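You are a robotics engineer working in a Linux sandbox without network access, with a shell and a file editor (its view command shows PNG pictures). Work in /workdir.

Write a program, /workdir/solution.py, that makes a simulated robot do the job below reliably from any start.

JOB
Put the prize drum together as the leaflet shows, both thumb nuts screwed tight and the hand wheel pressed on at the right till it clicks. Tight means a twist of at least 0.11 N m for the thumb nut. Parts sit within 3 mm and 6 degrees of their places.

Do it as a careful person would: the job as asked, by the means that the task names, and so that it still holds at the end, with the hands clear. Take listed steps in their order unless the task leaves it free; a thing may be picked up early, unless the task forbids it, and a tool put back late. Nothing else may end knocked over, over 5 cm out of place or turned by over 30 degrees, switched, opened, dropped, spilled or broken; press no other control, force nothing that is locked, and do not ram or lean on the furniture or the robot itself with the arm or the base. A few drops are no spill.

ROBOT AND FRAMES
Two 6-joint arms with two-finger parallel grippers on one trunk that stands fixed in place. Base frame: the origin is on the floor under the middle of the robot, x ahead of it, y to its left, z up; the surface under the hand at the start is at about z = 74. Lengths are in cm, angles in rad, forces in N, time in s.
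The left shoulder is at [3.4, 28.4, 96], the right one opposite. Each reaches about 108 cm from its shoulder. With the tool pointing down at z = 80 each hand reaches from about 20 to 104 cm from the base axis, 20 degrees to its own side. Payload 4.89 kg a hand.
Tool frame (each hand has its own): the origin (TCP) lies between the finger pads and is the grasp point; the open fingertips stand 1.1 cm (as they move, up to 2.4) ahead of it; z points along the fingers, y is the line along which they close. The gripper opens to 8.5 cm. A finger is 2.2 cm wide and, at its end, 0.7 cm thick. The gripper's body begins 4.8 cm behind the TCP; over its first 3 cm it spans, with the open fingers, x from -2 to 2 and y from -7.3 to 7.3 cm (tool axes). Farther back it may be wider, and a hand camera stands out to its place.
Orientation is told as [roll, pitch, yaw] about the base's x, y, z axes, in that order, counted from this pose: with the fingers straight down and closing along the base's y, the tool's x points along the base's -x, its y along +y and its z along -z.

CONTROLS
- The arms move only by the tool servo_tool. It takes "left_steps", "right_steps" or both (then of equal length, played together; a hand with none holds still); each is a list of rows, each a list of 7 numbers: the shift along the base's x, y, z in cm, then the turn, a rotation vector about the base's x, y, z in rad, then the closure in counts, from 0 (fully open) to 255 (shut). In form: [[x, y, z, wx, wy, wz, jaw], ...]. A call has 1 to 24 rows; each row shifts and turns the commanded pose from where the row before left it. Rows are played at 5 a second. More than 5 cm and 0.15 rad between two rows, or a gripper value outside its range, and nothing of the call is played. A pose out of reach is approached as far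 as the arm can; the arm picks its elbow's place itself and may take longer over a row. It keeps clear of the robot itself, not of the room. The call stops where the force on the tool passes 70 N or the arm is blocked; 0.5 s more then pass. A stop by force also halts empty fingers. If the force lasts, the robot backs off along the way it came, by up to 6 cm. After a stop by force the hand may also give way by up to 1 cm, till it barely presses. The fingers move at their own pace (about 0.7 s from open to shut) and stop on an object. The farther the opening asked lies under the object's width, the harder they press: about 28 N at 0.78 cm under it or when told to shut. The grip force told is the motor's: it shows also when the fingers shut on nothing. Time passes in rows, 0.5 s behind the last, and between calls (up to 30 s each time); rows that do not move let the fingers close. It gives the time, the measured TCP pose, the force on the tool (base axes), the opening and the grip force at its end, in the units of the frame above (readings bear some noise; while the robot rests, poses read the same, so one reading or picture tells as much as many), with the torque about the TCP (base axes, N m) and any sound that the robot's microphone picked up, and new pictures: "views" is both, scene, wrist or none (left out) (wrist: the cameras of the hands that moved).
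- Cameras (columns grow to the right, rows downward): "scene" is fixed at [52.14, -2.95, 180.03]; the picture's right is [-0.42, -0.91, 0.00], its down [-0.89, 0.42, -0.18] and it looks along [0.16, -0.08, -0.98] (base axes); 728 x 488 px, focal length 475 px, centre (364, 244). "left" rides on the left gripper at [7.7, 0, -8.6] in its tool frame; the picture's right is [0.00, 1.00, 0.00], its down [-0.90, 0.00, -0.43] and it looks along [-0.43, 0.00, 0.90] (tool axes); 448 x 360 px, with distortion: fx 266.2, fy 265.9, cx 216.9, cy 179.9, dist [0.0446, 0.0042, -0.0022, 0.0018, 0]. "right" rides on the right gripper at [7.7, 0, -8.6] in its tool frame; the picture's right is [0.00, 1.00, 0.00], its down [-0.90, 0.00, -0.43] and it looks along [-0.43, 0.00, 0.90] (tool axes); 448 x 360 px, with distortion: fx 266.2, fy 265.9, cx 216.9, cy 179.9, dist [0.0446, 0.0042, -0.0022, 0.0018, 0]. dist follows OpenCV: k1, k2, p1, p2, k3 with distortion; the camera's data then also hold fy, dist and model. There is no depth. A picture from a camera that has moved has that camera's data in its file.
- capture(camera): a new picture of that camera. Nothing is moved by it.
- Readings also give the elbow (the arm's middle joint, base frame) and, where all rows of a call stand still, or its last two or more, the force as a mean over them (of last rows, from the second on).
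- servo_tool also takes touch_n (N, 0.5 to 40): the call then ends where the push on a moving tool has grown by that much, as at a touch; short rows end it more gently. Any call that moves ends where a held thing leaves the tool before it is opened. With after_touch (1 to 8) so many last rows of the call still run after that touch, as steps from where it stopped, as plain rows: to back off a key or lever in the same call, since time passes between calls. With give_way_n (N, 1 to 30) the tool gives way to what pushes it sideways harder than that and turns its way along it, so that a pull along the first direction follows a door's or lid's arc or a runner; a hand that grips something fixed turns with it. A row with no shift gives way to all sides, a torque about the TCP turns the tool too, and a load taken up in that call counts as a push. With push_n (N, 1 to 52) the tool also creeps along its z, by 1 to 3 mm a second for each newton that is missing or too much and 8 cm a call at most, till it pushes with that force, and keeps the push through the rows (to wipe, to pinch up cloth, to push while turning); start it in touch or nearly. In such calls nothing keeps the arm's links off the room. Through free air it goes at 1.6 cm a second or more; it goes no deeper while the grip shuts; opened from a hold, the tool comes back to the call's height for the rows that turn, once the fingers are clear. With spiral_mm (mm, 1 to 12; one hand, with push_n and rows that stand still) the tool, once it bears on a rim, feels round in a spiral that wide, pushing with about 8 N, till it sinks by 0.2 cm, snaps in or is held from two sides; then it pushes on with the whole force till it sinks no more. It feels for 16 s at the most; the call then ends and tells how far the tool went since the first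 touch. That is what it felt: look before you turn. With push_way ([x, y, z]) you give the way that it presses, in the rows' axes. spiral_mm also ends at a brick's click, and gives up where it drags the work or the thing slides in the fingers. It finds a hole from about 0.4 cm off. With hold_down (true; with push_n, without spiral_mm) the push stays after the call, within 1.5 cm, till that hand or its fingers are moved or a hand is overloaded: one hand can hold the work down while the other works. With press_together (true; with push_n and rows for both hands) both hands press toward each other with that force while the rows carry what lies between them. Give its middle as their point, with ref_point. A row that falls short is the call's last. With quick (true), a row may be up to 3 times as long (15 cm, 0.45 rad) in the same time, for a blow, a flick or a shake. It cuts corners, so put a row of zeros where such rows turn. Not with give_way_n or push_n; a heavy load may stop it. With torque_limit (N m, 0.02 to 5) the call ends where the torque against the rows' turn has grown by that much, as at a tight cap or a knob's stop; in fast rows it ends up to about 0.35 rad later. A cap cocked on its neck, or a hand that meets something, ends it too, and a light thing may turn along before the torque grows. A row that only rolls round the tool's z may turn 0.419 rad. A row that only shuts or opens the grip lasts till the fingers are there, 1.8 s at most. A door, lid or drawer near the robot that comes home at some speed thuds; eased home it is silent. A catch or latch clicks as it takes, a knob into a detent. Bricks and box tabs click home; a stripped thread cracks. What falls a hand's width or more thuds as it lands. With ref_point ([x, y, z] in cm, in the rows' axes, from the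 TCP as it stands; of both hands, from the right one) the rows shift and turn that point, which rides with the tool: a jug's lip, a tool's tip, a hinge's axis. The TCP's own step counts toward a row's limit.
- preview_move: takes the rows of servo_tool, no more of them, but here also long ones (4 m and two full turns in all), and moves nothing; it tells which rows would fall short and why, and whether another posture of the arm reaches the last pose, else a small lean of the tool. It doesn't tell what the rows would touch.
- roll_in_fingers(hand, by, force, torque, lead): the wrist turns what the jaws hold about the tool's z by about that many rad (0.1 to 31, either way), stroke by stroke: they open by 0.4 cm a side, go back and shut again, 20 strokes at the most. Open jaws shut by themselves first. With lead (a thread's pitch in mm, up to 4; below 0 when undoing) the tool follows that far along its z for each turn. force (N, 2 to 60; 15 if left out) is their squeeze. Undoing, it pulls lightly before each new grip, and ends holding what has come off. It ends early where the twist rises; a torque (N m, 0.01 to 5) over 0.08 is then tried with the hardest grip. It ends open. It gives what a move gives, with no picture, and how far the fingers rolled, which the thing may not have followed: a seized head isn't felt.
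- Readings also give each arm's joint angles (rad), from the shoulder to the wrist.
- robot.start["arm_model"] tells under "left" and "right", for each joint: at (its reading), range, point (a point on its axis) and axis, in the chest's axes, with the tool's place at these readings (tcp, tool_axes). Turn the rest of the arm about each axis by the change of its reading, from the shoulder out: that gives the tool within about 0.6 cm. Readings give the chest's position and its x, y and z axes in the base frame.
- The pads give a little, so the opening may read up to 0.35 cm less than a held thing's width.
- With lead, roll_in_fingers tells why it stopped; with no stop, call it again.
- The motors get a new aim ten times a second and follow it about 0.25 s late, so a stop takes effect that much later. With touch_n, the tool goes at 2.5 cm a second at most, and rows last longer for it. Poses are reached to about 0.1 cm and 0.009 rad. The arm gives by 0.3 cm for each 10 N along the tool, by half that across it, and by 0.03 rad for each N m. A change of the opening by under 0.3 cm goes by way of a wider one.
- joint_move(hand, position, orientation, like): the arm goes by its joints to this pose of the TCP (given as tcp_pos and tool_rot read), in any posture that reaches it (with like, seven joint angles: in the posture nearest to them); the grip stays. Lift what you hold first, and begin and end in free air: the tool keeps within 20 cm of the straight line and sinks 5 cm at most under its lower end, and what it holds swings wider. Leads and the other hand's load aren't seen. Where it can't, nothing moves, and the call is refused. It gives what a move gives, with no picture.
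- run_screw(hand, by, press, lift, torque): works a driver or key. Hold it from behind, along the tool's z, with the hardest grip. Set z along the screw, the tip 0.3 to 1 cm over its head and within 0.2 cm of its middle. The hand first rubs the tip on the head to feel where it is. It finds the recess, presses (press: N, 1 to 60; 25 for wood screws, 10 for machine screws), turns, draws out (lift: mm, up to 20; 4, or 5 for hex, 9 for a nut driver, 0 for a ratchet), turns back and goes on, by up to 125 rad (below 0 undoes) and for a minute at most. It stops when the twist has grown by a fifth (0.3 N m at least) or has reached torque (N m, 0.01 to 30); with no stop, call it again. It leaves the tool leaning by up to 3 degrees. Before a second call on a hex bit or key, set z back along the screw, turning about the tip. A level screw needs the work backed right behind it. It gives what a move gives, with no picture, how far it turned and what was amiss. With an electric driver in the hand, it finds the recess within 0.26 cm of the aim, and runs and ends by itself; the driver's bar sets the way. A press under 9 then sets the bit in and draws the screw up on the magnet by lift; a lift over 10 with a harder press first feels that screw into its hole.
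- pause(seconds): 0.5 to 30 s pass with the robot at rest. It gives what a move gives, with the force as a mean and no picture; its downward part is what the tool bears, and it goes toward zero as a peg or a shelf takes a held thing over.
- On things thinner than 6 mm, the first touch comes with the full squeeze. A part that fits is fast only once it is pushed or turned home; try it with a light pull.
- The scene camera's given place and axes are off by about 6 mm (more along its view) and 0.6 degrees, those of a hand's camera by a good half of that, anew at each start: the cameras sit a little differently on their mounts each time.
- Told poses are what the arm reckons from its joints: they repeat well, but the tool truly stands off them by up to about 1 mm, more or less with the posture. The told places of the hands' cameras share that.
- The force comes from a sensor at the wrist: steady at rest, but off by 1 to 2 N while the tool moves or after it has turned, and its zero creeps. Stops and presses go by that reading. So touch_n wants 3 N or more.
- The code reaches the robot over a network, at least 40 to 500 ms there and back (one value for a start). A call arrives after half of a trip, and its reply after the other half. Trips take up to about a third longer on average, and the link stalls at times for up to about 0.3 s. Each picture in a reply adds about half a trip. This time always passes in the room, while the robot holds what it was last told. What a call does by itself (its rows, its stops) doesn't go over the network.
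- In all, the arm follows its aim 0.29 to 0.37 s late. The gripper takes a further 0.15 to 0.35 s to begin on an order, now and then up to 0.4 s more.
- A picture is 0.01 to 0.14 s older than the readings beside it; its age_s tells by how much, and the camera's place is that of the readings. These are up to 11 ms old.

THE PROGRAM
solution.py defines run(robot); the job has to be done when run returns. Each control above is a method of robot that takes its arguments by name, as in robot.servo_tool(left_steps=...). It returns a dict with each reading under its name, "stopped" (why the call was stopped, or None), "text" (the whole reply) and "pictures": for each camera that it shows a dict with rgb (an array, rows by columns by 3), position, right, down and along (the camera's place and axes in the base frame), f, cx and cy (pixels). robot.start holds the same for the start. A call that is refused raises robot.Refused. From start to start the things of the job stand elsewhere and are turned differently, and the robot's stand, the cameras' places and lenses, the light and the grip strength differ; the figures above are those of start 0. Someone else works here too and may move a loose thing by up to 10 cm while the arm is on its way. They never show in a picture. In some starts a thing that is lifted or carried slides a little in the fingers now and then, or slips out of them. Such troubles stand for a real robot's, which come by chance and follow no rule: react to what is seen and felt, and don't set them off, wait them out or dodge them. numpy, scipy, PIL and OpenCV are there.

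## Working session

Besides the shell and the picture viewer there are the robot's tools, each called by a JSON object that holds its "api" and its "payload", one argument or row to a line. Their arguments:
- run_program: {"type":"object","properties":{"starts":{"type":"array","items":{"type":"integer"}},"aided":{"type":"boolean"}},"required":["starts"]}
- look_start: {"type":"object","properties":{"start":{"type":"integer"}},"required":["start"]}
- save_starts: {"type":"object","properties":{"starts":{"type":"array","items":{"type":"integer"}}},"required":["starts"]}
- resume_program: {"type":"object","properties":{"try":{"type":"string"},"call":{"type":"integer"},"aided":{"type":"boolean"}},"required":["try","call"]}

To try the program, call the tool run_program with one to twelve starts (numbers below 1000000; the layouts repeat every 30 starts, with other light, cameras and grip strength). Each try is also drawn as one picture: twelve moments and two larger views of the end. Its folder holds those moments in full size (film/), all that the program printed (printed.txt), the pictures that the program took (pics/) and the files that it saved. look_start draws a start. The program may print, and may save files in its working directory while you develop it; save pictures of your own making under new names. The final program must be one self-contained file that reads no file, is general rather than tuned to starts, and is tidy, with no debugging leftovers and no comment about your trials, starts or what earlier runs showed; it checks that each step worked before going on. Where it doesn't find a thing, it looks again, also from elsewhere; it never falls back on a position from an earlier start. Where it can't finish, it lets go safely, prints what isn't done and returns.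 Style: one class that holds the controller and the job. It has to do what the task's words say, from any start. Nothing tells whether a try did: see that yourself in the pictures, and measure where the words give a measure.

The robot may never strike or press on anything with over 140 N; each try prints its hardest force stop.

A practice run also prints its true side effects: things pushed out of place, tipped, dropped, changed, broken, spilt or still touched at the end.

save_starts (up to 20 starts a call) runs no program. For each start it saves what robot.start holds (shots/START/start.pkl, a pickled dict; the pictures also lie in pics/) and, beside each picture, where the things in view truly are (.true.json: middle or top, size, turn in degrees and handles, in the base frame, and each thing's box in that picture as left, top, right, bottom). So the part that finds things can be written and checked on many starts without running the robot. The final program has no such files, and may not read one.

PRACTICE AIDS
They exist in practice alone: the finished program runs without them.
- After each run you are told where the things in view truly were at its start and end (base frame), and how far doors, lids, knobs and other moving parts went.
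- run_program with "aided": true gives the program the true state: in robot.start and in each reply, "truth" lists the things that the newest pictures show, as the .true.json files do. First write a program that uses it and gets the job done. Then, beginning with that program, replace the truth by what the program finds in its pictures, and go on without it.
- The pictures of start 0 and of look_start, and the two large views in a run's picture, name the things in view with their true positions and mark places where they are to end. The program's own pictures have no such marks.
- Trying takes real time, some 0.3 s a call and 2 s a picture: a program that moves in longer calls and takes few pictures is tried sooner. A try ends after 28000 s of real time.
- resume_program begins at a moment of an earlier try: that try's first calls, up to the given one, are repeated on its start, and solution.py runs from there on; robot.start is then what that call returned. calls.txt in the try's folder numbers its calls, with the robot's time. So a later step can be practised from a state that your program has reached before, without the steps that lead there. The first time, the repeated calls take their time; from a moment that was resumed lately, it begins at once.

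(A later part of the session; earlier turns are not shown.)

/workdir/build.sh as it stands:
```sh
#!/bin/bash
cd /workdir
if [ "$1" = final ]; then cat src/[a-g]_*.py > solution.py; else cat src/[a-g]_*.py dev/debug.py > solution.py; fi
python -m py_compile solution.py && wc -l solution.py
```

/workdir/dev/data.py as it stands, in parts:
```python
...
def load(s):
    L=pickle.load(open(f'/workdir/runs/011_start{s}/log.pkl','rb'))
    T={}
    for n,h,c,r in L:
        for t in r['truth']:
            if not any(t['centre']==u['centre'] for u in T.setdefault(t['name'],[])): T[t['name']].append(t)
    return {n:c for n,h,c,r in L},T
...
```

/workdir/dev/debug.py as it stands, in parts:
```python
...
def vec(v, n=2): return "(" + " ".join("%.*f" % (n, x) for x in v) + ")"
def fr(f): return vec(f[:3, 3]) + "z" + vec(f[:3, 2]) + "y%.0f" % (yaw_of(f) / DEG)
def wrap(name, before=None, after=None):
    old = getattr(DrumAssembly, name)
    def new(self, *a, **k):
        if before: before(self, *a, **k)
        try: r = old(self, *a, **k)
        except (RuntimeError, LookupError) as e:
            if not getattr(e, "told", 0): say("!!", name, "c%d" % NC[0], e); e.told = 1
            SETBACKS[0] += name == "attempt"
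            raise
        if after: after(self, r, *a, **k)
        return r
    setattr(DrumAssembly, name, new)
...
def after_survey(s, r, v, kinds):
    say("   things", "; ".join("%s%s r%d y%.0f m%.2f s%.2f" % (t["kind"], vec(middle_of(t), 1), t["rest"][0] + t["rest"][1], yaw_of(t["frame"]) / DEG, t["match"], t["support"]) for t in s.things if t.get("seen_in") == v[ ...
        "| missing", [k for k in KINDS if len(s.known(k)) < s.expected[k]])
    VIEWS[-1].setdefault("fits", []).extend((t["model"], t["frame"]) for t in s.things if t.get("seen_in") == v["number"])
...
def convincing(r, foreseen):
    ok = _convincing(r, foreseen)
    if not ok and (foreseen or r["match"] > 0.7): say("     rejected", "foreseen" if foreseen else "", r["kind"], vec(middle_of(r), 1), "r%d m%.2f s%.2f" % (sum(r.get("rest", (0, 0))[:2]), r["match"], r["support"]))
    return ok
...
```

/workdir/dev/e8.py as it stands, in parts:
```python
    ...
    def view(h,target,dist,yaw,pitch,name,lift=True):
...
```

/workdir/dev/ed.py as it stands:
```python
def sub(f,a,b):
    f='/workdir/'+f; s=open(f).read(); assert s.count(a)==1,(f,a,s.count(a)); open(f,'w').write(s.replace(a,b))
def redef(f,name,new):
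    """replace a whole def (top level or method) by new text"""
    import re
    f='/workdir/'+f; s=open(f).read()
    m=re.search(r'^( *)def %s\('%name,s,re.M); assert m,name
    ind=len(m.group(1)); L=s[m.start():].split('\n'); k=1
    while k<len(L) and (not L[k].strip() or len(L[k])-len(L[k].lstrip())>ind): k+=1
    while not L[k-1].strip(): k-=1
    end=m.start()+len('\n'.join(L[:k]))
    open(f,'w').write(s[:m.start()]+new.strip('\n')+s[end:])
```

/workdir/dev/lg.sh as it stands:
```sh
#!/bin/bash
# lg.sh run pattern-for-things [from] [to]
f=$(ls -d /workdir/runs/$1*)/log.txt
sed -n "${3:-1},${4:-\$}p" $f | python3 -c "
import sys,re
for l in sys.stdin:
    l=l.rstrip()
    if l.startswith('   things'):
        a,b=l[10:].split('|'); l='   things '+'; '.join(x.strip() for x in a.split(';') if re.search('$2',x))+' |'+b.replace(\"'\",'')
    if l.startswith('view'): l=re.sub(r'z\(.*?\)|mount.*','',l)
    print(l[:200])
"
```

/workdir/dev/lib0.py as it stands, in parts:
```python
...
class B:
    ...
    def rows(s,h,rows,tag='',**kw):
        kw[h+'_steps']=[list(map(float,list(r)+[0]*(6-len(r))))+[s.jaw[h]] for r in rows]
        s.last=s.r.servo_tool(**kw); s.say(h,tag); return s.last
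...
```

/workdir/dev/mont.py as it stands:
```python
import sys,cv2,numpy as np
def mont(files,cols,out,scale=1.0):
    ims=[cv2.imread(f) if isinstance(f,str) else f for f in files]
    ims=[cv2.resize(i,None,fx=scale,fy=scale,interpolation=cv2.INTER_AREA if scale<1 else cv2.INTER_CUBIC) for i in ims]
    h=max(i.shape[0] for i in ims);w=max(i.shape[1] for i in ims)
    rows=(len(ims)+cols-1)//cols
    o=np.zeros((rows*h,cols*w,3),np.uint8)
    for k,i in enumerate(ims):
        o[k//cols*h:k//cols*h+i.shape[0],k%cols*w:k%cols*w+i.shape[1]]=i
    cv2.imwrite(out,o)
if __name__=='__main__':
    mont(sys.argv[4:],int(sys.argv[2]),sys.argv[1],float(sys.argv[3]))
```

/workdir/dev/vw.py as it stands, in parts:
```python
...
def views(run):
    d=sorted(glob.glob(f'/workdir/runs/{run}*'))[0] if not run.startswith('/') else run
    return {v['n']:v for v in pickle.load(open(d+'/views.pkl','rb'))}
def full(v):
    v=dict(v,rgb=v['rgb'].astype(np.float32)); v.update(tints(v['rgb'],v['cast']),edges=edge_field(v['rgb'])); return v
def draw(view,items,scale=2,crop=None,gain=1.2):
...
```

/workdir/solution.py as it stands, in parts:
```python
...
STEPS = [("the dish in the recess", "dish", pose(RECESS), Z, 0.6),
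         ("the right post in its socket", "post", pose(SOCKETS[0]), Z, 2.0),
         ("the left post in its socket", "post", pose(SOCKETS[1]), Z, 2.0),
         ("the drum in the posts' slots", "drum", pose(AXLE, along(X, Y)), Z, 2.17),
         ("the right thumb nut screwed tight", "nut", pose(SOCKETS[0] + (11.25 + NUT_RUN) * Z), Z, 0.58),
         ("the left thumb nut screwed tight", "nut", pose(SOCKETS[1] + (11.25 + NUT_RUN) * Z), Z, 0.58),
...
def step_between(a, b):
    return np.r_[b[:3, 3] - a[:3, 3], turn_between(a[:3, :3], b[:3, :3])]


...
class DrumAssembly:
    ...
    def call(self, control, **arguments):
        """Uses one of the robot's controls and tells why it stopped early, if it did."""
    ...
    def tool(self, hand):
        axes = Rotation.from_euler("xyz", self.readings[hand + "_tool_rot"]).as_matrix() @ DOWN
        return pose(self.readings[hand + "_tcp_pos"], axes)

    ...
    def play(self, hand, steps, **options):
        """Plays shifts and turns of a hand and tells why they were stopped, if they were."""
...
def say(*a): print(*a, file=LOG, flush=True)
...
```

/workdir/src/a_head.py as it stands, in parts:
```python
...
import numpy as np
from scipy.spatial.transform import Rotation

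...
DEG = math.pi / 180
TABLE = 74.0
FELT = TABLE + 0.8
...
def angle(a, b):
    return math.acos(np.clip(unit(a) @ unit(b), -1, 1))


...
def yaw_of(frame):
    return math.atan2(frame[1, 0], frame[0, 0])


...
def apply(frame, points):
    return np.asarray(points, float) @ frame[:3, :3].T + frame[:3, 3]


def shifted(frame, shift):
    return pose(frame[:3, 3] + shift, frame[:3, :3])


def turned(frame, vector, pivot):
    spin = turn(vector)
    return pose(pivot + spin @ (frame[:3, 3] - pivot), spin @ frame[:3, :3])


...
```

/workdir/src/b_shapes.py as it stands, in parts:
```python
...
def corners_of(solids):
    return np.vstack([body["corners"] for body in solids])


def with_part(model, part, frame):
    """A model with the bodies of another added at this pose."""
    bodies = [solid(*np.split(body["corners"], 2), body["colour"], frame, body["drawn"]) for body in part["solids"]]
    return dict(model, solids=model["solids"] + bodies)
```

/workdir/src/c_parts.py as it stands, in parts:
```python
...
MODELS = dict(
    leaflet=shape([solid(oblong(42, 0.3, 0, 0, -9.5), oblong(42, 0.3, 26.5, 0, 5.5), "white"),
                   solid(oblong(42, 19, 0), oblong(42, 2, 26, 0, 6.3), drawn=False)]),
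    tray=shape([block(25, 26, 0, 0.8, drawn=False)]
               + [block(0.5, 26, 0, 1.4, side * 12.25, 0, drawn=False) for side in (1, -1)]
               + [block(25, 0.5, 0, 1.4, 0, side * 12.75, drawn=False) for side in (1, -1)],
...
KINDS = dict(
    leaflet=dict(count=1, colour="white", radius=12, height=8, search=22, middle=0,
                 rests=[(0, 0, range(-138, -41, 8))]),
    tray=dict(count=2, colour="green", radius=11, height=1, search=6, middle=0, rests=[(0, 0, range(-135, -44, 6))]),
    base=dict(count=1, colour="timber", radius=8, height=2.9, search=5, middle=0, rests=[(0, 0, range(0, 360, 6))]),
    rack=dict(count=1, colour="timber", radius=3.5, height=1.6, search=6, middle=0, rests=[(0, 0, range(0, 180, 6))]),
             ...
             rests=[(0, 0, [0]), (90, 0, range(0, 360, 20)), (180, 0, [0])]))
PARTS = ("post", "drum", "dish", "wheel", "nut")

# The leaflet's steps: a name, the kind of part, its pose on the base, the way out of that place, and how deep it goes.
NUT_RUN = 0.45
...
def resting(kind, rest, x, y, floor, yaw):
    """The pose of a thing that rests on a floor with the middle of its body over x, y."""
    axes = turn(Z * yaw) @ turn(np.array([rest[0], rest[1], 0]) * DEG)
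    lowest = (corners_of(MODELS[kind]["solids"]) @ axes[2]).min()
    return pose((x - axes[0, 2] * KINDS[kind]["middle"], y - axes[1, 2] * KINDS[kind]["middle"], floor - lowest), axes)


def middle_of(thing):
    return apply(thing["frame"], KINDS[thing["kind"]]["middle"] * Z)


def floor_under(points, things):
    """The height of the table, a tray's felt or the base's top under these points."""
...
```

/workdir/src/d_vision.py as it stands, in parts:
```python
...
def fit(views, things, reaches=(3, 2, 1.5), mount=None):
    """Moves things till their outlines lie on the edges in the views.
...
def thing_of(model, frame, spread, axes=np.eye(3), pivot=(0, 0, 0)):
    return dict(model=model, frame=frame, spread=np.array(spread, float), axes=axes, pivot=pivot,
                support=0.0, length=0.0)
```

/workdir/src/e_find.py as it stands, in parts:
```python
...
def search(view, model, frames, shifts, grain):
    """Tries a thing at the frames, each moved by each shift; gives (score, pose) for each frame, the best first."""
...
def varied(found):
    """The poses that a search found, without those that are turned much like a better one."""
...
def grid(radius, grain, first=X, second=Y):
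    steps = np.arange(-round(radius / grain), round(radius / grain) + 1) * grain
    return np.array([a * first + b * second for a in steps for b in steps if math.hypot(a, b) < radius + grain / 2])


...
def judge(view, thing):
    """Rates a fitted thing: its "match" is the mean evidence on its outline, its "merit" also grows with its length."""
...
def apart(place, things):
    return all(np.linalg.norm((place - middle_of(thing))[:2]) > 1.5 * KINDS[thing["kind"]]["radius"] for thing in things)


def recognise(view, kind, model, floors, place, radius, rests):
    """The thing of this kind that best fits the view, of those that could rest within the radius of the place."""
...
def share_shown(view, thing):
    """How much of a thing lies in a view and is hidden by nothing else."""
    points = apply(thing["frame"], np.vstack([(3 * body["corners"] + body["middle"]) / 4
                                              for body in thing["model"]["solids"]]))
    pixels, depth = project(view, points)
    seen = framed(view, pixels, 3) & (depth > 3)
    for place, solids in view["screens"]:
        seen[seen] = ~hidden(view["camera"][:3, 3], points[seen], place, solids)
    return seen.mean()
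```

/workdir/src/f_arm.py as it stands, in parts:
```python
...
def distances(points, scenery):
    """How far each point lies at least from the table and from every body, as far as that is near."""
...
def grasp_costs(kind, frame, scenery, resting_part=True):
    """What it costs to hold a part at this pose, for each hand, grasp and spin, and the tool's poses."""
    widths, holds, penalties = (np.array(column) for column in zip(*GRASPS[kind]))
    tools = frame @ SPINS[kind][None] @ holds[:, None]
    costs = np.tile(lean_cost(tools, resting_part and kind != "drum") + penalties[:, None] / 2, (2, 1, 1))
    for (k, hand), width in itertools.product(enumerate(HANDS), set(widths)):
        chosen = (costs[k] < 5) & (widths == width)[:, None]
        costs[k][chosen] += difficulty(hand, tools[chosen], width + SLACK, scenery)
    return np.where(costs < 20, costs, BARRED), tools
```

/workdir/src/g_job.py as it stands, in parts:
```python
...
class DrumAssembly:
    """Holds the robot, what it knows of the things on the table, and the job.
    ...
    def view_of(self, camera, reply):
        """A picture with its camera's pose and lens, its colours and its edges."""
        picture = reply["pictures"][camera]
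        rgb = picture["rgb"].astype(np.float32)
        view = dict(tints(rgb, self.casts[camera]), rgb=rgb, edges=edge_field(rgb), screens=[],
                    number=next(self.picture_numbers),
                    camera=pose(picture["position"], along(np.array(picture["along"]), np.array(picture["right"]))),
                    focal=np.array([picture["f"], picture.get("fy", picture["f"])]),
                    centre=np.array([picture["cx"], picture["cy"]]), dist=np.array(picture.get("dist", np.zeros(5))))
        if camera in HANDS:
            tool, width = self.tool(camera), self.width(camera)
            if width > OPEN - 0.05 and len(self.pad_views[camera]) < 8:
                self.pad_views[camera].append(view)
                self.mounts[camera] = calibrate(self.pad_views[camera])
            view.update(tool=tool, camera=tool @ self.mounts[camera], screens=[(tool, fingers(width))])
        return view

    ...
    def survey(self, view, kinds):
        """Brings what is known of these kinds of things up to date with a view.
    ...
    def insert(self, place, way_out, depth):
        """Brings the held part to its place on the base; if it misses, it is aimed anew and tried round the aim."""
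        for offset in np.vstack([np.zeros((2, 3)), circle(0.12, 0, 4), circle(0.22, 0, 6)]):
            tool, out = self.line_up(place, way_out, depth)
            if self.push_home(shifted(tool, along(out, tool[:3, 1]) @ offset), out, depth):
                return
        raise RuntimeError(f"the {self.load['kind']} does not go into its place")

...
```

```bash
cd /workdir; sed -i 's/width > OPEN - 0.05 and/width > OPEN - 0.1 and/' src/g_job.py; for s in 125 129; do f=runs/025_start$s/log.txt; n=$(grep -n '!!.*nut' $f | cut -d: -f1); dev/lg.sh 025_start$s 'nut' $((n-7)) $((n)) | cut -c1-150;  grep -o 'rack([^;|]*' $f | head -5; done
```

```text
  plan nut 1.4 left 2.7 (76.31 16.96 77.77)z(0.00 0.00 -1.00)y-150
  plan nut 1.5 left 2.7 (63.60 29.83 77.76)z(0.00 0.00 -1.00)y-120
view 21 left c161 t357 (76.32 16.92 84.81)y-150 
   things nut(76.3 17.0 75.7) r0 y-0 m1.52 s0.88 | missing []
  plan nut 0.6 left 2.7 (76.28 17.02 77.79)z(0.00 0.00 -1.00)y-150
  plan nut 1.0 left 2.7 (63.60 29.83 77.76)z(0.00 0.00 -1.00)y-120
    c166 l 5 (76.22 16.94 78.57) F(-0.3 0.5 1.4) w 4.32 stopped in row 18 (left hand): touch
!! reach_for c166 the fingers met something on their way to the nut
rack(68.0 13.5 74.8) r0 y169 m1.19 s0.75
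rack(68.0 13.5 74.8) r0 y169 m1.37 s0.76
rack(68.7 13.3 74.8) r0 y169 m1.47 s1.00
rack(68.7 13.4 74.8) r0 y169 m1.24 s0.99
  sits nut True
=== mount nut c234 t599 cpu 119
  plan nut 1.9 left 2.7 (76.26 19.17 77.68)z(0.22 0.13 -0.97)y-150
view 31 left c242 t617 (74.61 18.27 84.42)y-150
   things nut(76.9 19.7 75.7) r0 y-0 m1.51 s0.91 | missing []
  plan nut 1.0 left 2.7 (76.43 19.46 77.71)z(0.23 0.13 -0.97)y-150
    c247 l 5 (76.23 19.28 78.76) F(-0.4 0.2 -0.3) w 4.35 stopped in row 18 (left hand): touch
!! reach_for c247 the fingers met something on their way to the nut
rack(68.9 13.7 74.8) r0 y8 m1.16 s0.79
rack(68.9 13.7 74.8) r0 y8 m1.25 s0.77
rack(68.8 13.6 74.8) r0 y8 m1.27 s0.96
rack(69.5 14.1 74.8) r0 y7 m1.36 s0.99
rack(69.8 14.3 74.8) r0 y7 m1.31 s1.00
```

```bash
cd /workdir; cat > /tmp/c.py <<'EOF'
import sys; sys.path.insert(0,'/workdir/dev')
from vw import *
ims=[]
for r,n in (('025_start125',21),('025_start129',31),('025_start125',7),('025_start129',7)):
    v=views(r)[n]
    ims.append(draw(v,v['fits']+[(t['model'],t['frame']) for t in v['things'] if t['kind'] in ('rack','tray') and n>10],1.8))
mont(ims,2,'/workdir/v/m.png',1)
EOF
python /tmp/c.py; dev/lg.sh 025_start129 'rack' | grep 'rack(' 
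```

```text
   things rack(68.9 13.7 74.8) r0 y8 m1.16 s0.79 | missing []
   things rack(68.9 13.7 74.8) r0 y8 m1.25 s0.77 | missing []
   things rack(68.8 13.6 74.8) r0 y8 m1.27 s0.96 | missing []
   things rack(69.5 14.1 74.8) r0 y7 m1.36 s0.99 | missing []
   things rack(69.8 14.3 74.8) r0 y7 m1.31 s1.00 | missing []
```

View /workdir/v/m.png

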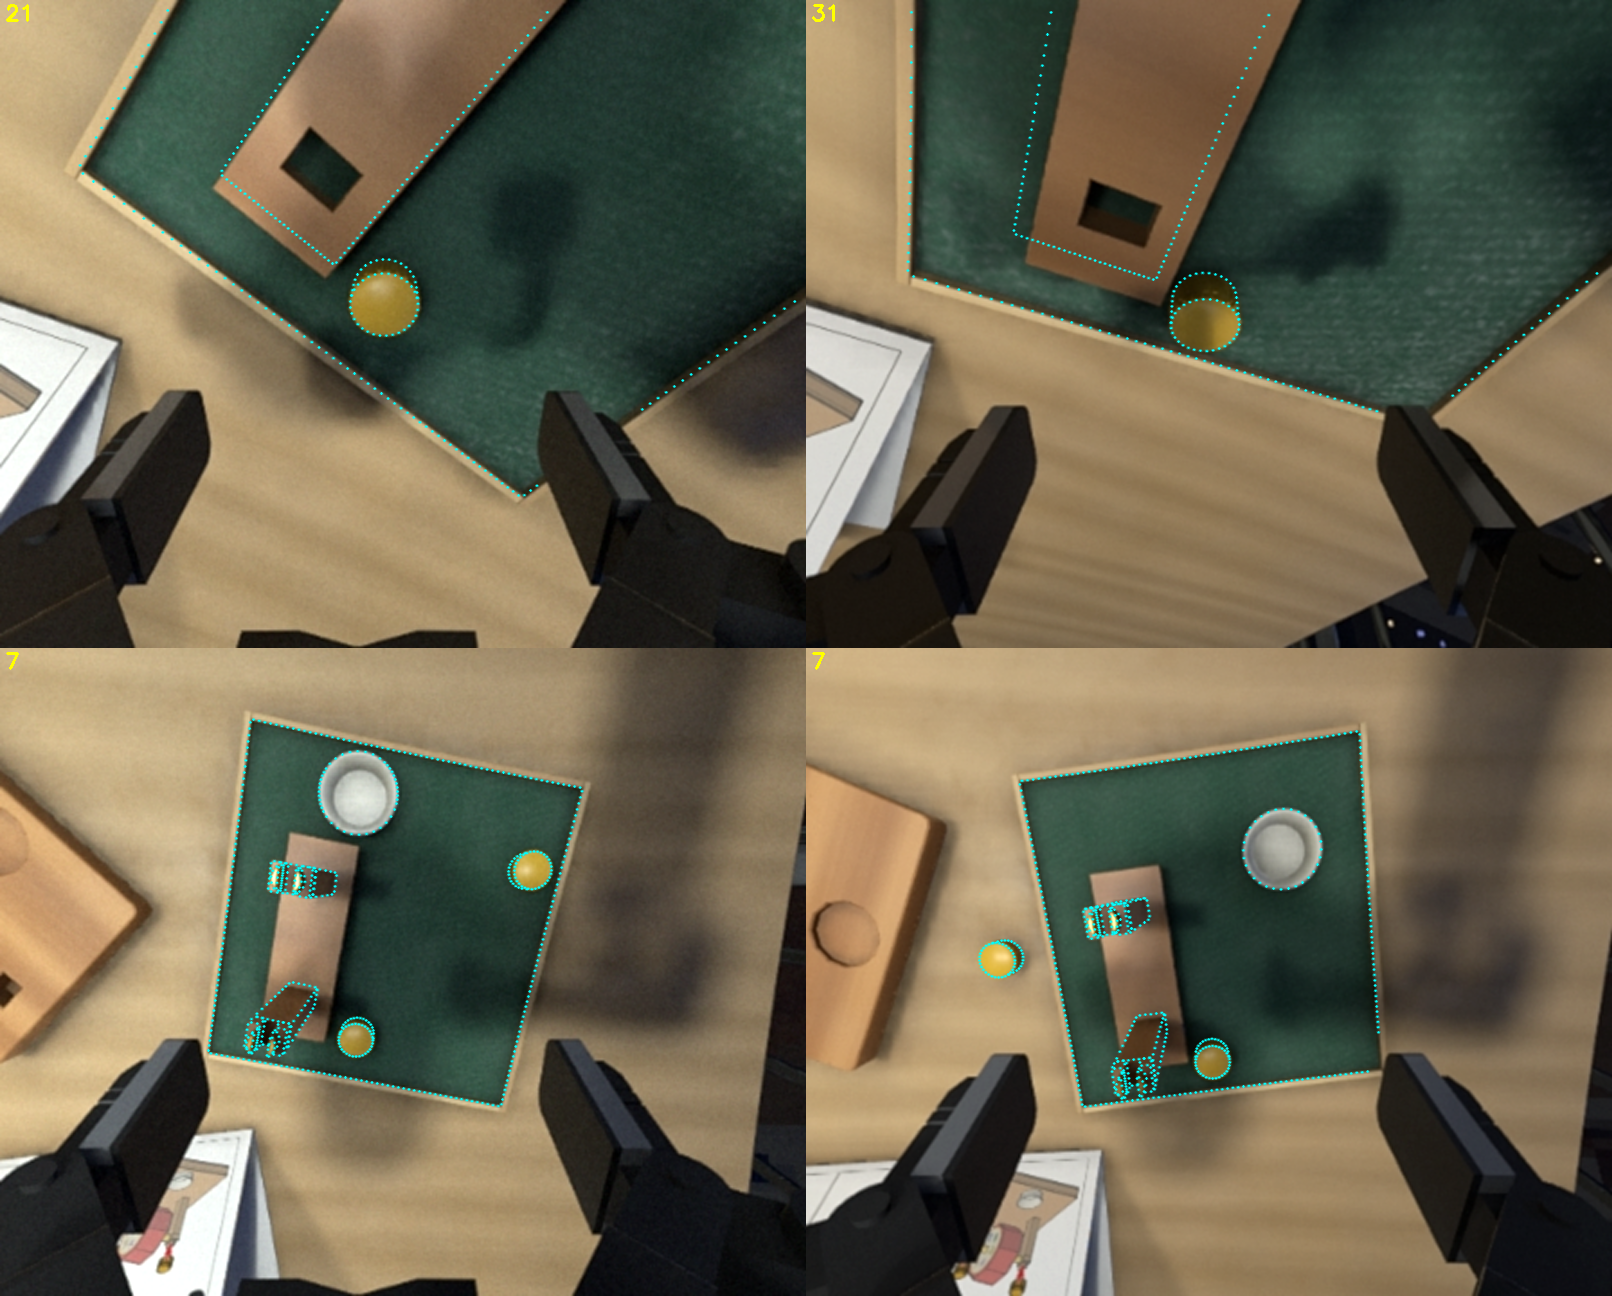

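```bash
cd /workdir; cat > /tmp/c.py <<'EOF'
import sys; sys.path.insert(0,'/workdir/dev')
from vw import *
for r,n in (('025_start125',7),('025_start129',7)):
    v=full(views(r)[n]); T=v['things']; old=[t for t in T if t['kind']=='rack'][0]
    scene=dict(v,screens=v['screens']+[(t['frame'],t['model']['solids']) for t in T if t is not old])
    print(share_shown(scene,old),[(t['kind'],share_shown(dict(v,screens=[(t['frame'],t['model']['solids'])]),old)) for t in T])
    th=recognise(scene,'rack',MODELS['rack'],[t for t in T if t['kind'] in('tray','base')],middle_of(old),2.5,KINDS['rack']['rests']); print(th and (th['match'],th['support']))
import re
for f in sorted(glob.glob('/workdir/runs/02[25]*/log.txt')):
    L=open(f).read().split('=== mount')[0]; print(f[-16:-8],len(re.findall(r'rack\(',L)),end='; ')
EOF
python /tmp/c.py
```

```text
0.75 [('leaflet', np.float64(1.0)), ('tray', np.float64(1.0)), ('tray', np.float64(1.0)), ('base', np.float64(1.0)), ('rack', np.float64(0.0)), ('post', np.float64(1.0)), ('post', np.float64(0.75)), ('drum', np.float64(1.0)), ('dish', np.float64(1.0)), ('wheel', np.float64(1.0)), ('nut', np.float64(1.0)), ('nut', np.float64(1.0))]
(np.float64(0.5412079982377513), np.float64(0.3346037533638558))
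0.75 [('leaflet', np.float64(1.0)), ('tray', np.float64(1.0)), ('tray', np.float64(1.0)), ('base', np.float64(1.0)), ('rack', np.float64(0.0)), ('post', np.float64(1.0)), ('post', np.float64(0.75)), ('drum', np.float64(1.0)), ('dish', np.float64(1.0)), ('wheel', np.float64(1.0)), ('nut', np.float64(1.0)), ('nut', np.float64(1.0))]
(np.float64(0.45708869063745816), np.float64(0.2544413635712695))
start105 2; start108 1; start110 2; start111 2; start112 2; start113 1; start114 2; start115 2; start116 1; start117 2; start118 2; start119 1; start120 1; start121 1; start122 1; start123 3; start124 2; start125 1; start126 2; start127 2; start128 2; start129 1; start130 2; start131 2; 
```

```bash
cd /workdir; cat > /tmp/c.py <<'EOF'
import sys; sys.path.insert(0,'/workdir/dev')
from vw import *
ims=[]
for r,n in (('025_start125',7),('025_start129',7)):
    v=full(views(r)[n]); T=v['things']; old=[t for t in T if t['kind']=='rack'][0]
    scene=dict(v,screens=v['screens']+[(t['frame'],t['model']['solids']) for t in T if t is not old])
    fl=[t for t in T if t['kind'] in('tray','base')]
    th=recognise(scene,'rack',MODELS['rack'],fl,middle_of(old),2.5,KINDS['rack']['rests']); print(th['frame'][:3,3],yaw_of(th['frame'])/DEG)
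    fr=[resting('rack',KINDS['rack']['rests'][0],*middle_of(old)[:2],FELT,y*DEG) for y in range(0,180,6)]
    S=search(scene,MODELS['rack'],fr,grid(2.5,0.35),0.35); print([(round(s,2),f[:2,3],round(yaw_of(f)/DEG)) for s,f in S[:4]])
    ims.append(draw(scene,[(th['model'],th['frame']),(th['model'],S[0][1])],3,40))
mont(ims,2,'/workdir/v/m.png',1)
EOF
python /tmp/c.py
```

```text
[71.11 13.07 74.81] -1.752199461623816
[(np.float64(1.18), array([68.71, 13.52]), 168), (np.float64(0.82), array([68.71, 13.52]), 174), (np.float64(0.75), array([68.71, 13.87]), 162), (np.float64(0.51), array([70.46, 13.17]), 0)]
[68.54 14.88 74.8 ] 178.69363468592394
[(np.float64(1.23), array([69.56, 14.36]), 6), (np.float64(0.95), array([69.56, 14.36]), 12), (np.float64(0.75), array([69.56, 14.71]), 0), (np.float64(0.59), array([69.56, 14.36]), 18)]
```

View /workdir/v/m.png

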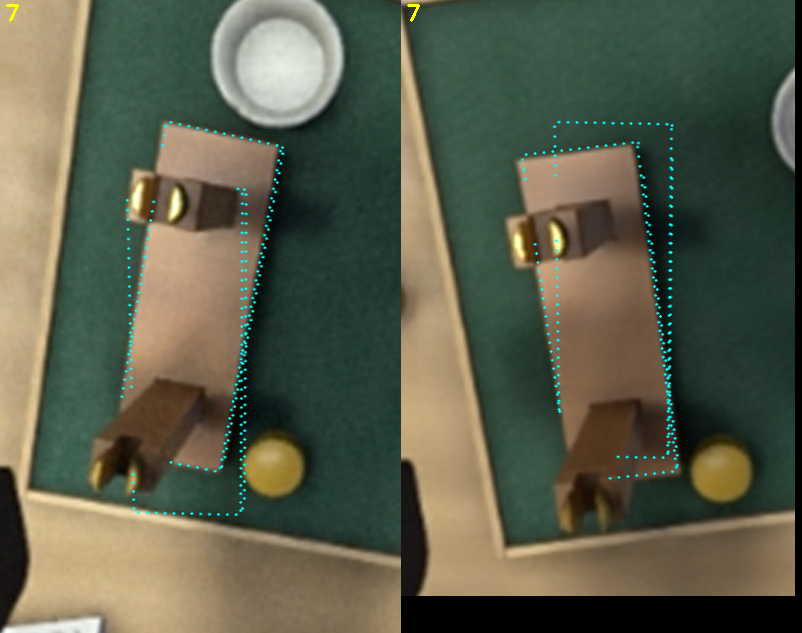

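```bash
cd /workdir; python - <<'EOF'
import sys; sys.path.insert(0,'/workdir/dev')
from ed import *
sub('src/a_head.py','from scipy.spatial','from scipy.optimize import linprog\nfrom scipy.spatial')
sub('src/e_find.py','''    points = apply(thing["frame"], np.vstack([(3 * body["corners"] + body["middle"]) / 4
                                              for body in thing["model"]["solids"]]))
''','''    points = apply(thing["frame"], np.vstack([share * body["corners"] + (1 - share) * body["middle"]
                                              for body in thing["model"]["solids"] for share in (0.4, 0.9)]))
''')
redef('src/e_find.py','recognise','''
def settled(kind, frame, scenery):
    """A part's pose once it has sunk from this one as low as the table and the low things on it let it."""
    levels = np.arange(TABLE + 5, TABLE - 0.15, -0.1)
    for _ in range(2):
        points, middle = apply(frame, SKINS[kind]), apply(frame, KINDS[kind]["middle"] * Z)
        points = points[points[:, 2] < points[:, 2].min() + 5]
        floors = levels[(distances(points[:, None] * [1, 1, 0] + levels[:, None] * Z, scenery) <= 0).argmax(1)]
        plane = np.c_[np.ones(len(points)), (points - middle)[:, :2]]
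        rise, a, b = linprog(X, -plane, points[:, 2] - floors, bounds=[(None, None), (-0.4, 0.4), (-0.4, 0.4)]).x
        frame = shifted(turned(frame, np.arctan([b, -a, 0]), middle), rise * Z)
    return frame


def propped(view, thing):
    """A part that was fitted lying on a level floor, fitted anew as propped on what it overlaps; None if on nothing."""
    kind, frame = thing["kind"], thing["frame"]
    if distances(apply(frame, SKINS[kind]) + 0.35 * Z, view["screens"]).min() > 0 and thing["level"]:
        return None
    for radius in (2.0, 0.6):
        for _, frame in search(view, thing["model"], [settled(kind, frame, view["screens"])],
                               grid(radius, radius / 8), radius / 8):
            thing = dict(thing, frame=settled(kind, frame, view["screens"]), rest=None)
    thing["spread"] = np.array([1, 1, 0.2, 0.05, 0.05, 0.1])
    fit([view], [thing])
    return judge(view, thing)


def recognise(view, kind, model, floors, place, radius, rests):
    """The thing of this kind that best fits the view, of those that could rest within the radius of the place."""
    grain = max(KINDS[kind]["radius"] / 10, radius / 8, 0.25)
    middle, things = KINDS[kind]["middle"] * Z, []
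    for rest, floor in itertools.product(rests, set(floor_under(place + grid(radius, radius / 2), floors))):
        frames = [resting(kind, rest, place[0], place[1], floor, yaw * DEG) for yaw in rest[2]]
        for frame in varied(search(view, model, frames, grid(radius, grain), grain))[:6]:
            spins = [turned(frame, Z * yaw * DEG, apply(frame, middle)) for yaw in (0, -2.5, 2.5)[:len(frames)]]
            for _, frame in search(view, model, spins, grid(grain, grain / 3), grain / 3)[:1]:
                thing = dict(thing_of(model, frame, (1, 1, 0.1, 0.01, 0.01, 0.1), pivot=middle),
                             kind=kind, rest=rest, seen_in=view["number"], close="tool" in view)
                fit([view], [thing])
                thing["level"] = floor_under(middle_of(thing), floors) == floor
                if share_shown(view, thing) > (0.1 if kind == "leaflet" else 0.55):
                    things.append(judge(view, thing))
    best = sorted(things, key=lambda thing: -thing["merit"])[:4 if kind in PARTS else 0]
    things = ([thing for thing in things if thing["level"]]
              + [propped(view, thing) for thing in best if kind != "post" or thing["rest"] is not rests[0]])
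    return max(filter(None, things), default=None,
               key=lambda thing: thing["merit"] + 0.3 * (thing["rest"] is rests[0]) - 0.3 * (thing["rest"] is None))
''')
sub('src/c_parts.py','''PARTS = ("post", "drum", "dish", "wheel", "nut")
''','''PARTS = ("post", "drum", "dish", "wheel", "nut")
SKINS = {kind: edge_points(MODELS[kind]["solids"], 0.4) for kind in PARTS}
''')
sub('src/b_shapes.py','''def with_part(''','''def edge_points(solids, step):
    """Points on all edges of these bodies, about a step apart."""
    points = np.vstack([np.linspace(start, end, 2 + int(np.linalg.norm(end - start) / step))
                        for body in solids for start, end in zip(body["starts"], body["ends"])])
    return points[np.unique(np.round(points / step * 1.5), axis=0, return_index=True)[1]]


def with_part(''')
sub('src/f_arm.py','resting_part and kind != "drum"','resting_part and kind not in ("drum", "post")')
sub('dev/debug.py','''"%s%s r%d y%.0f m%.2f s%.2f" % (t["kind"], vec(middle_of(t), 1), t["rest"][0] + t["rest"][1],''','''"%s%s %s y%.0f m%.2f s%.2f" % (t["kind"], vec(middle_of(t), 1), rs(t),''')
sub('dev/debug.py','''"r%d m%.2f s%.2f" % (sum(r.get("rest", (0, 0))[:2]), r["match"], r["support"]))''','''"%s m%.2f s%.2f" % (rs(r), r["match"], r["support"]))''')
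sub('dev/debug.py','def wrap(','''def rs(t): return "r%d/%d" % t["rest"][:2] if t.get("rest") else "p%.0f" % (angle(t["frame"][:3, 2], Z) / DEG)
def wrap(''')
EOF
cat > dev/sv.py <<'EOF'
# sv.py RUN views kinds : redo the survey of these views, compare with the truth
import sys; sys.path.insert(0,'/workdir/dev')
from vw import *
import time
NAMES=dict(post='drum post',drum='prize drum',dish='catch dish',wheel='hand wheel',nut='thumb nut')
def rs(t): return "r%d/%d" % t["rest"][:2] if t.get("rest") else "p%.0f" % (angle(t["frame"][:3, 2], Z) / DEG)
def redo(v,kinds):
    J=DrumAssembly.__new__(DrumAssembly); J.things=[dict(t) for t in v['things']]; J.expected=v['expected']; J.models=dict(v['models']); J.refuted=[]
    w=full(v); J.survey(w,kinds); return [t for t in J.things if t['seen_in']==v['number'] and t['kind'] in kinds]
def err(v,t):
    T=[x for x in v['truth'] or [] if x['name']==NAMES.get(t['kind'])]
    c=apply(t['frame'],corners_of(t['model']['solids'])); l=corners_of(t['model']['solids']); c=apply(t['frame'],(l.min(0)+l.max(0))/2)
    if not T: return ''
    x=min(T,key=lambda x:np.linalg.norm(x['centre']-c)); return 'err %s tilt %s'%(c-x['centre'],x['tilt'])
if __name__=='__main__':
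    V=views(sys.argv[1]); kinds=sys.argv[3].split(','); ims=[]
    for n in map(int,sys.argv[2].split(',')):
        t0=time.time(); F=redo(V[n],kinds)
        print(n,V[n]['name'],'%.0fs'%(time.time()-t0),'; '.join('%s %s %s m%.2f s%.2f %s'%(t['kind'],middle_of(t).round(1),rs(t),t['match'],t['support'],err(V[n],t)) for t in F))
        ims.append(draw(V[n],[(t['model'],t['frame']) for t in F],1.3))
    mont(ims[:9],3 if len(ims)>4 else 2,'/workdir/v/m.png',1)
EOF
python dev/sv.py 025_start130 26,27,29,32,35,43,46,24 post; python dev/sv.py 025_start125 7 rack
```

```text
26 right 15s post [69.7  3.4 76. ] p102 m1.00 s0.95 err [-0.05  0.06  0.19] tilt 98
27 left 14s post [69.7  3.4 76. ] p100 m1.25 s0.97 err [-0.06  0.07  0.17] tilt 98
29 right 15s post [69.7  3.3 75.8] p98 m1.12 s0.91 err [-0.02 -0.04 -0.06] tilt 98
32 right 13s post [69.7  3.3 76.1] p99 m1.01 s0.93 err [-0.07 -0.08  0.23] tilt 98
35 right 14s post [69.6  3.2 75.1] r90/0 m1.30 s0.99 err [-0.09 -0.1  -0.7 ] tilt 98
43 right 12s post [69.6  3.4 75.7] p97 m1.21 s0.92 err [-0.16  0.11 -0.1 ] tilt 98; post [81.1 -8.6 76.6] p71 m0.96 s0.90 err [-0.09  0.06 -0.2 ] tilt 70
46 right 17s post [69.8  3.4 75.8] p98 m1.09 s0.91 err [ 0.04  0.03 -0.01] tilt 98
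24 scene 12s post [70.1  1.2 75.1] r90/0 m1.01 s0.88 err [ 0.4  -2.17 -0.7 ] tilt 98
7 left 0s rack [68.7 13.5 74.8] r0/0 m1.13 s0.98 
```

```bash
cd /workdir; cat > /tmp/c.py <<'EOF'
import sys; sys.path.insert(0,'/workdir/dev')
from sv import *
import sv
V=views('025_start130'); ims=[]
_p=propped
def propped2(view,thing):
    r=_p(view,thing)
    if np.linalg.norm(middle_of(thing)[:2]-[81,-8.6])<5: print('   ',middle_of(thing),rs(thing),round(yaw_of(thing['frame'])/DEG),'m%.2f s%.2f merit %.1f'%(thing['match'],thing['support'],thing['merit']),'->',r and (middle_of(r),rs(r),'m%.2f s%.2f merit %.1f'%(r['match'],r['support'],r['merit']))); r and C.append(r)
    return r
import vw; vw.propped=propped2
for n in (26,35):
    C=[]; print(n); redo(V[n],['post']); r=max(C,key=lambda r:r['merit']); ims.append(draw(V[n],[(r['model'],r['frame'])],4,40))
mont(ims,2,'/workdir/v/m.png',1)
EOF
python /tmp/c.py
```

```text
26
    [81.9  -7.17 74.8 ] r0/90 -165 m0.86 s0.55 merit 6.6 -> (array([81.28, -9.05, 76.74]), 'p111', 'm0.59 s0.30 merit 1.0')
    [81.98 -8.5  75.1 ] r90/0 176 m0.67 s0.50 merit 3.6 -> (array([81.25, -8.32, 76.8 ]), 'p112', 'm0.58 s0.38 merit 1.8')
    [80.47 -8.17 75.1 ] r90/0 157 m0.40 s0.24 merit -1.5 -> (array([80.5 , -8.09, 76.86]), 'p112', 'm0.38 s0.26 merit -1.7')
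    [80.86 -9.05 74.8 ] r0/90 -102 m0.39 s0.24 merit -1.7 -> (array([80.9 , -9.64, 76.95]), 'p113', 'm0.50 s0.31 merit 0.1')
    [81.04 -8.05 77.59] r0/90 157 m0.83 s0.65 merit 8.3 -> (array([81.52, -8.79, 76.65]), 'p70', 'm0.60 s0.43 merit 2.8')
    [81.9  -7.17 74.8 ] r0/90 -165 m0.86 s0.55 merit 6.6 -> (array([81.28, -9.05, 76.74]), 'p111', 'm0.59 s0.30 merit 1.0')
    [80.92 -9.38 77.6 ] r0/90 155 m0.69 s0.56 merit 5.5 -> (array([81.25, -9.07, 76.73]), 'p111', 'm0.57 s0.29 merit 0.7')
    [81.98 -8.5  75.1 ] r90/0 176 m0.67 s0.50 merit 3.6 -> (array([81.25, -8.32, 76.8 ]), 'p112', 'm0.58 s0.38 merit 1.8')
    [81.04 -8.05 77.59] r0/90 157 m0.83 s0.65 merit 8.3 -> (array([81.52, -8.79, 76.65]), 'p70', 'm0.60 s0.43 merit 2.8')
    [81.02 -8.2  77.6 ] r0/90 163 m0.70 s0.53 merit 5.3 -> (array([81.25, -9.07, 76.73]), 'p111', 'm0.57 s0.31 merit 0.9')
    [81.74 -9.14 74.81] r0/90 173 m0.75 s0.51 merit 4.6 -> (array([81.33, -9.72, 76.94]), 'p114', 'm0.51 s0.30 merit 0.1')
    [81.93 -9.35 75.1 ] r90/0 177 m0.64 s0.47 merit 2.8 -> (array([81.19, -8.29, 76.8 ]), 'p112', 'm0.58 s0.40 merit 2.0')
35
    [81.9  -6.97 74.81] r0/90 -160 m0.72 s0.58 merit 5.0 -> (array([81.39, -6.88, 76.18]), 'p105', 'm0.79 s0.69 merit 7.3')
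    [81.39 -7.98 75.1 ] r90/0 175 m0.54 s0.45 merit 1.9 -> (array([81.15, -7.95, 76.7 ]), 'p109', 'm0.57 s0.35 merit 1.3')
    [81.64 -9.   74.8 ] r0/90 67 m0.31 s0.27 merit -2.1 -> (array([80.77, -8.04, 76.47]), 'p107', 'm0.22 s0.17 merit -4.6')
    [82.34 -4.61 74.8 ] r0/90 -21 m0.32 s0.27 merit -2.3 -> None
    [80.84 -8.22 77.61] r0/90 -150 m0.90 s0.66 merit 8.5 -> (array([81.46, -8.76, 76.57]), 'p72', 'm0.73 s0.46 merit 4.3')
    [81.83 -8.28 74.81] r0/90 -169 m0.74 s0.60 merit 5.2 -> (array([81.14, -8.92, 76.71]), 'p110', 'm0.51 s0.35 merit 0.6')
    [80.47 -7.95 77.9 ] r90/0 -5 m0.71 s0.53 merit 4.8 -> (array([81.13, -8.53, 76.86]), 'p71', 'm0.59 s0.40 merit 2.1')
    [81.   -5.69 77.6 ] r0/90 177 m0.63 s0.44 merit 3.1 -> (array([81.39, -6.88, 76.18]), 'p105', 'm0.79 s0.68 merit 7.2')
    [80.84 -8.22 77.61] r0/90 -150 m0.90 s0.66 merit 8.5 -> (array([81.46, -8.76, 76.57]), 'p72', 'm0.73 s0.46 merit 4.3')
    [80.88 -7.61 77.59] r0/90 156 m0.66 s0.57 merit 4.9 -> (array([81.15, -8.92, 76.71]), 'p110', 'm0.51 s0.34 merit 0.5')
    [80.47 -7.95 77.9 ] r90/0 -5 m0.71 s0.53 merit 4.8 -> (array([81.13, -8.53, 76.86]), 'p71', 'm0.59 s0.40 merit 2.1')
    [81.76 -9.35 74.81] r0/90 -164 m0.67 s0.54 merit 3.8 -> (array([81.24, -8.96, 76.65]), 'p110', 'm0.55 s0.34 merit 1.1')
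```

View /workdir/v/m.png

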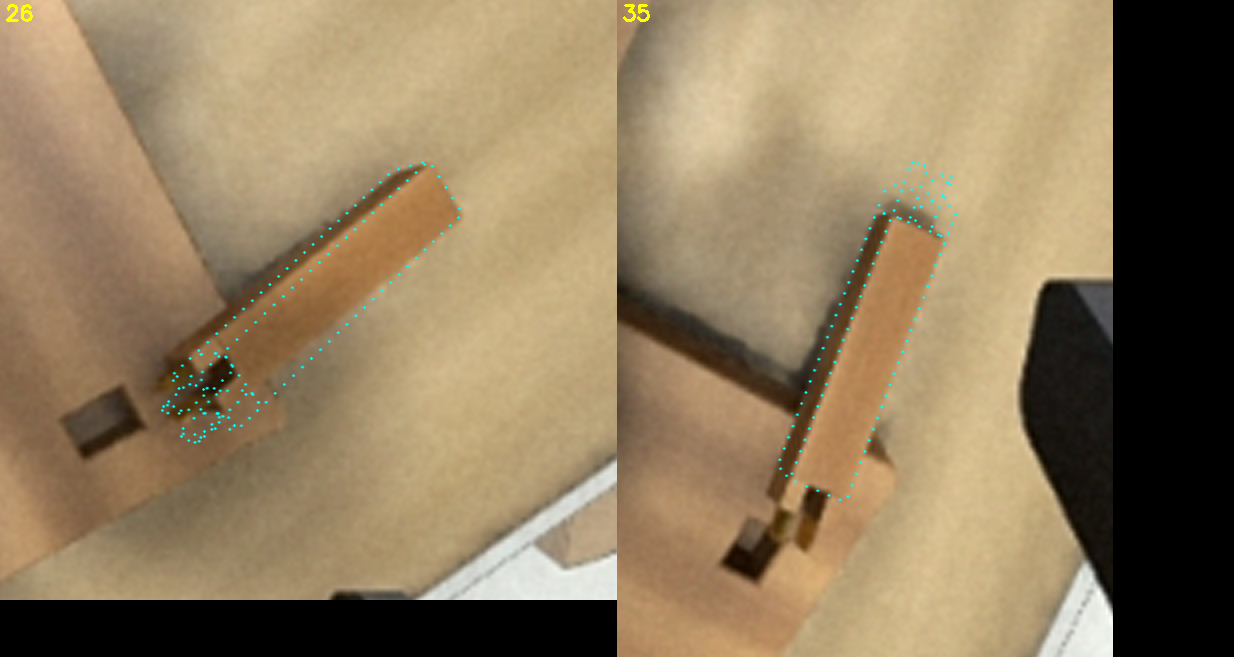

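```bash
cd /workdir; python - <<'EOF'
import sys; sys.path.insert(0,'/workdir/dev')
from ed import *
redef('src/e_find.py','propped','''
def propped(view, thing):
    """A part that was fitted lying on a level floor, fitted anew as propped on what it overlaps; None if on nothing."""
    kind, frame, scenery = thing["kind"], thing["frame"], view["screens"]
    if thing["level"] and distances(apply(frame, SKINS[kind]) + 0.35 * Z, scenery).min() > 0:
        return None
    for grain in (0.3, 0.1):
        frame = settled(kind, frame, scenery)
        spins = [turned(frame, Z * yaw * grain / 4, apply(frame, thing["pivot"])) for yaw in range(-3, 4)]
        for _, frame in search(view, thing["model"], spins, grid(6 * grain, grain), grain)[:1]:
            thing = dict(thing, frame=frame, spread=np.array([1, 1, 0.2, 0.05, 0.05, 0.1]), rest=None)
    thing = dict(thing, frame=settled(kind, frame, scenery))
    fit([view], [thing])
    return judge(view, thing)
''')
EOF
python dev/sv.py 025_start130 26,32,35,38,43,24,30,44 post
```

```text
26 right 16s post [69.7  3.3 76. ] p99 m0.95 s0.95 err [-0.06 -0.07  0.18] tilt 98; post [81.2 -8.7 76.7] p70 m1.01 s0.87 err [ 0.   -0.06 -0.09] tilt 70
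32 right 16s post [69.7  3.4 76. ] p101 m0.96 s0.95 err [-0.05  0.03  0.21] tilt 98; post [81.2 -8.7 76.7] p70 m1.02 s0.84 err [ 0.01 -0.06 -0.09] tilt 70
35 right 12s post [69.6  3.2 75.1] r90/0 m1.30 s0.99 err [-0.09 -0.1  -0.7 ] tilt 98; post [81.1 -8.7 76.6] p71 m1.03 s0.87 err [-0.08 -0.03 -0.17] tilt 70
38 right 13s post [69.7  3.3 75.7] p97 m1.16 s0.88 err [-0.04 -0.03 -0.08] tilt 98; post [81.2 -8.7 76.6] p70 m0.93 s0.89 err [-0.04 -0.04 -0.12] tilt 70
43 right 14s post [69.6  3.5 75.7] p97 m1.21 s0.92 err [-0.16  0.11 -0.11] tilt 98; post [81.1 -8.6 76.5] p71 m0.97 s0.90 err [-0.09  0.08 -0.21] tilt 70
24 scene 11s post [70.1  1.2 75.1] r90/0 m1.01 s0.88 err [ 0.4  -2.17 -0.7 ] tilt 98; post [ 81.  -10.8  77.3] p66 m0.84 s0.82 err [-0.26 -2.13  0.57] tilt 70
30 scene 11s post [70.1  1.2 75.1] r90/0 m1.01 s0.89 err [ 0.4  -2.16 -0.7 ] tilt 98; post [ 81.  -10.8  77.3] p66 m0.88 s0.82 err [-0.25 -2.13  0.57] tilt 70
44 left 14s post [69.7  3.3 75.7] p98 m1.43 s1.00 err [-0.04  0.   -0.14] tilt 98
```

```bash
cd /workdir; cat > dev/drop.py <<'EOF'


# practice only: lets go of parts in mid-carry, to exercise the recovery
MAXCALLS = 1500; MAXSET = 99
_follow, _work, _init = DrumAssembly.follow, DrumAssembly.work, DrumAssembly.__init__
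def init(s, robot):
    _init(s, robot); s.rng = np.random.default_rng(int(robot.start["pictures"]["scene"]["rgb"].sum()) + SALT)
    s.drops = sorted(s.rng.choice(7, NDROP, replace=False, p=np.array(WEIGHTS) / sum(WEIGHTS))); s.armed = False
def work(s, step):
    k = [x[0] for x in STEPS].index(step[0])
    if k > s.drops[-1]: raise KeyboardInterrupt
    global MAXSET
    s.armed = k in s.drops; SETBACKS[0] = 0; MAXSET = 4
    _work(s, step)
    if k in s.drops: print("recovered", step[1], "after", SETBACKS[0])
def follow(s, hand, path, pace, **o):
    if s.armed and s.load and pace == 4.0 and len(path) > 4:
        s.armed = False; n = int(len(path) * s.rng.uniform(0.1, 0.95))
        P = [s.tool(hand), *path]; rows = []
        for i, (a, b) in enumerate(zip(P, P[1:][:n + 3])):
            st = step_between(a, b); c = math.ceil(max(np.linalg.norm(st[:3]) / pace, np.linalg.norm(st[3:]) / 0.14, 1e-9))
            rows += [[*map(float, st / c), 255 if i < n - 2 else 0]] * c
        s.jaws[hand] = 0; say("DROP", s.load["kind"], fr(P[n]))
        for i in range(0, len(rows), 24): s.call("servo_tool", **{hand + "_steps": rows[i:i + 24]})
        s.play(hand, np.zeros((3, 6)))
    return _follow(s, hand, path, pace, **o)
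DrumAssembly.follow, DrumAssembly.work, DrumAssembly.__init__ = follow, work, init
_take = DrumAssembly.take_stock
def take(s):
    _take(s)
    T = [v for v in VIEWS if v["name"] == "scene"][-1]["truth"] or []
    say("   truth", "; ".join("%s%s t%d" % (t["name"].split()[-1], vec(t["centre"], 1), t["tilt"]) for t in T if "tray" not in t["name"] and "leaflet" not in t["name"]))
DrumAssembly.take_stock = take
EOF
./build.sh; (echo "NDROP = 3; SALT = 0; WEIGHTS = [1, 1, 1, 1.3, 1, 0.7, 1.3]"; cat dev/drop.py) >> solution.py; python -m py_compile solution.py
```

```text
1572 solution.py
```

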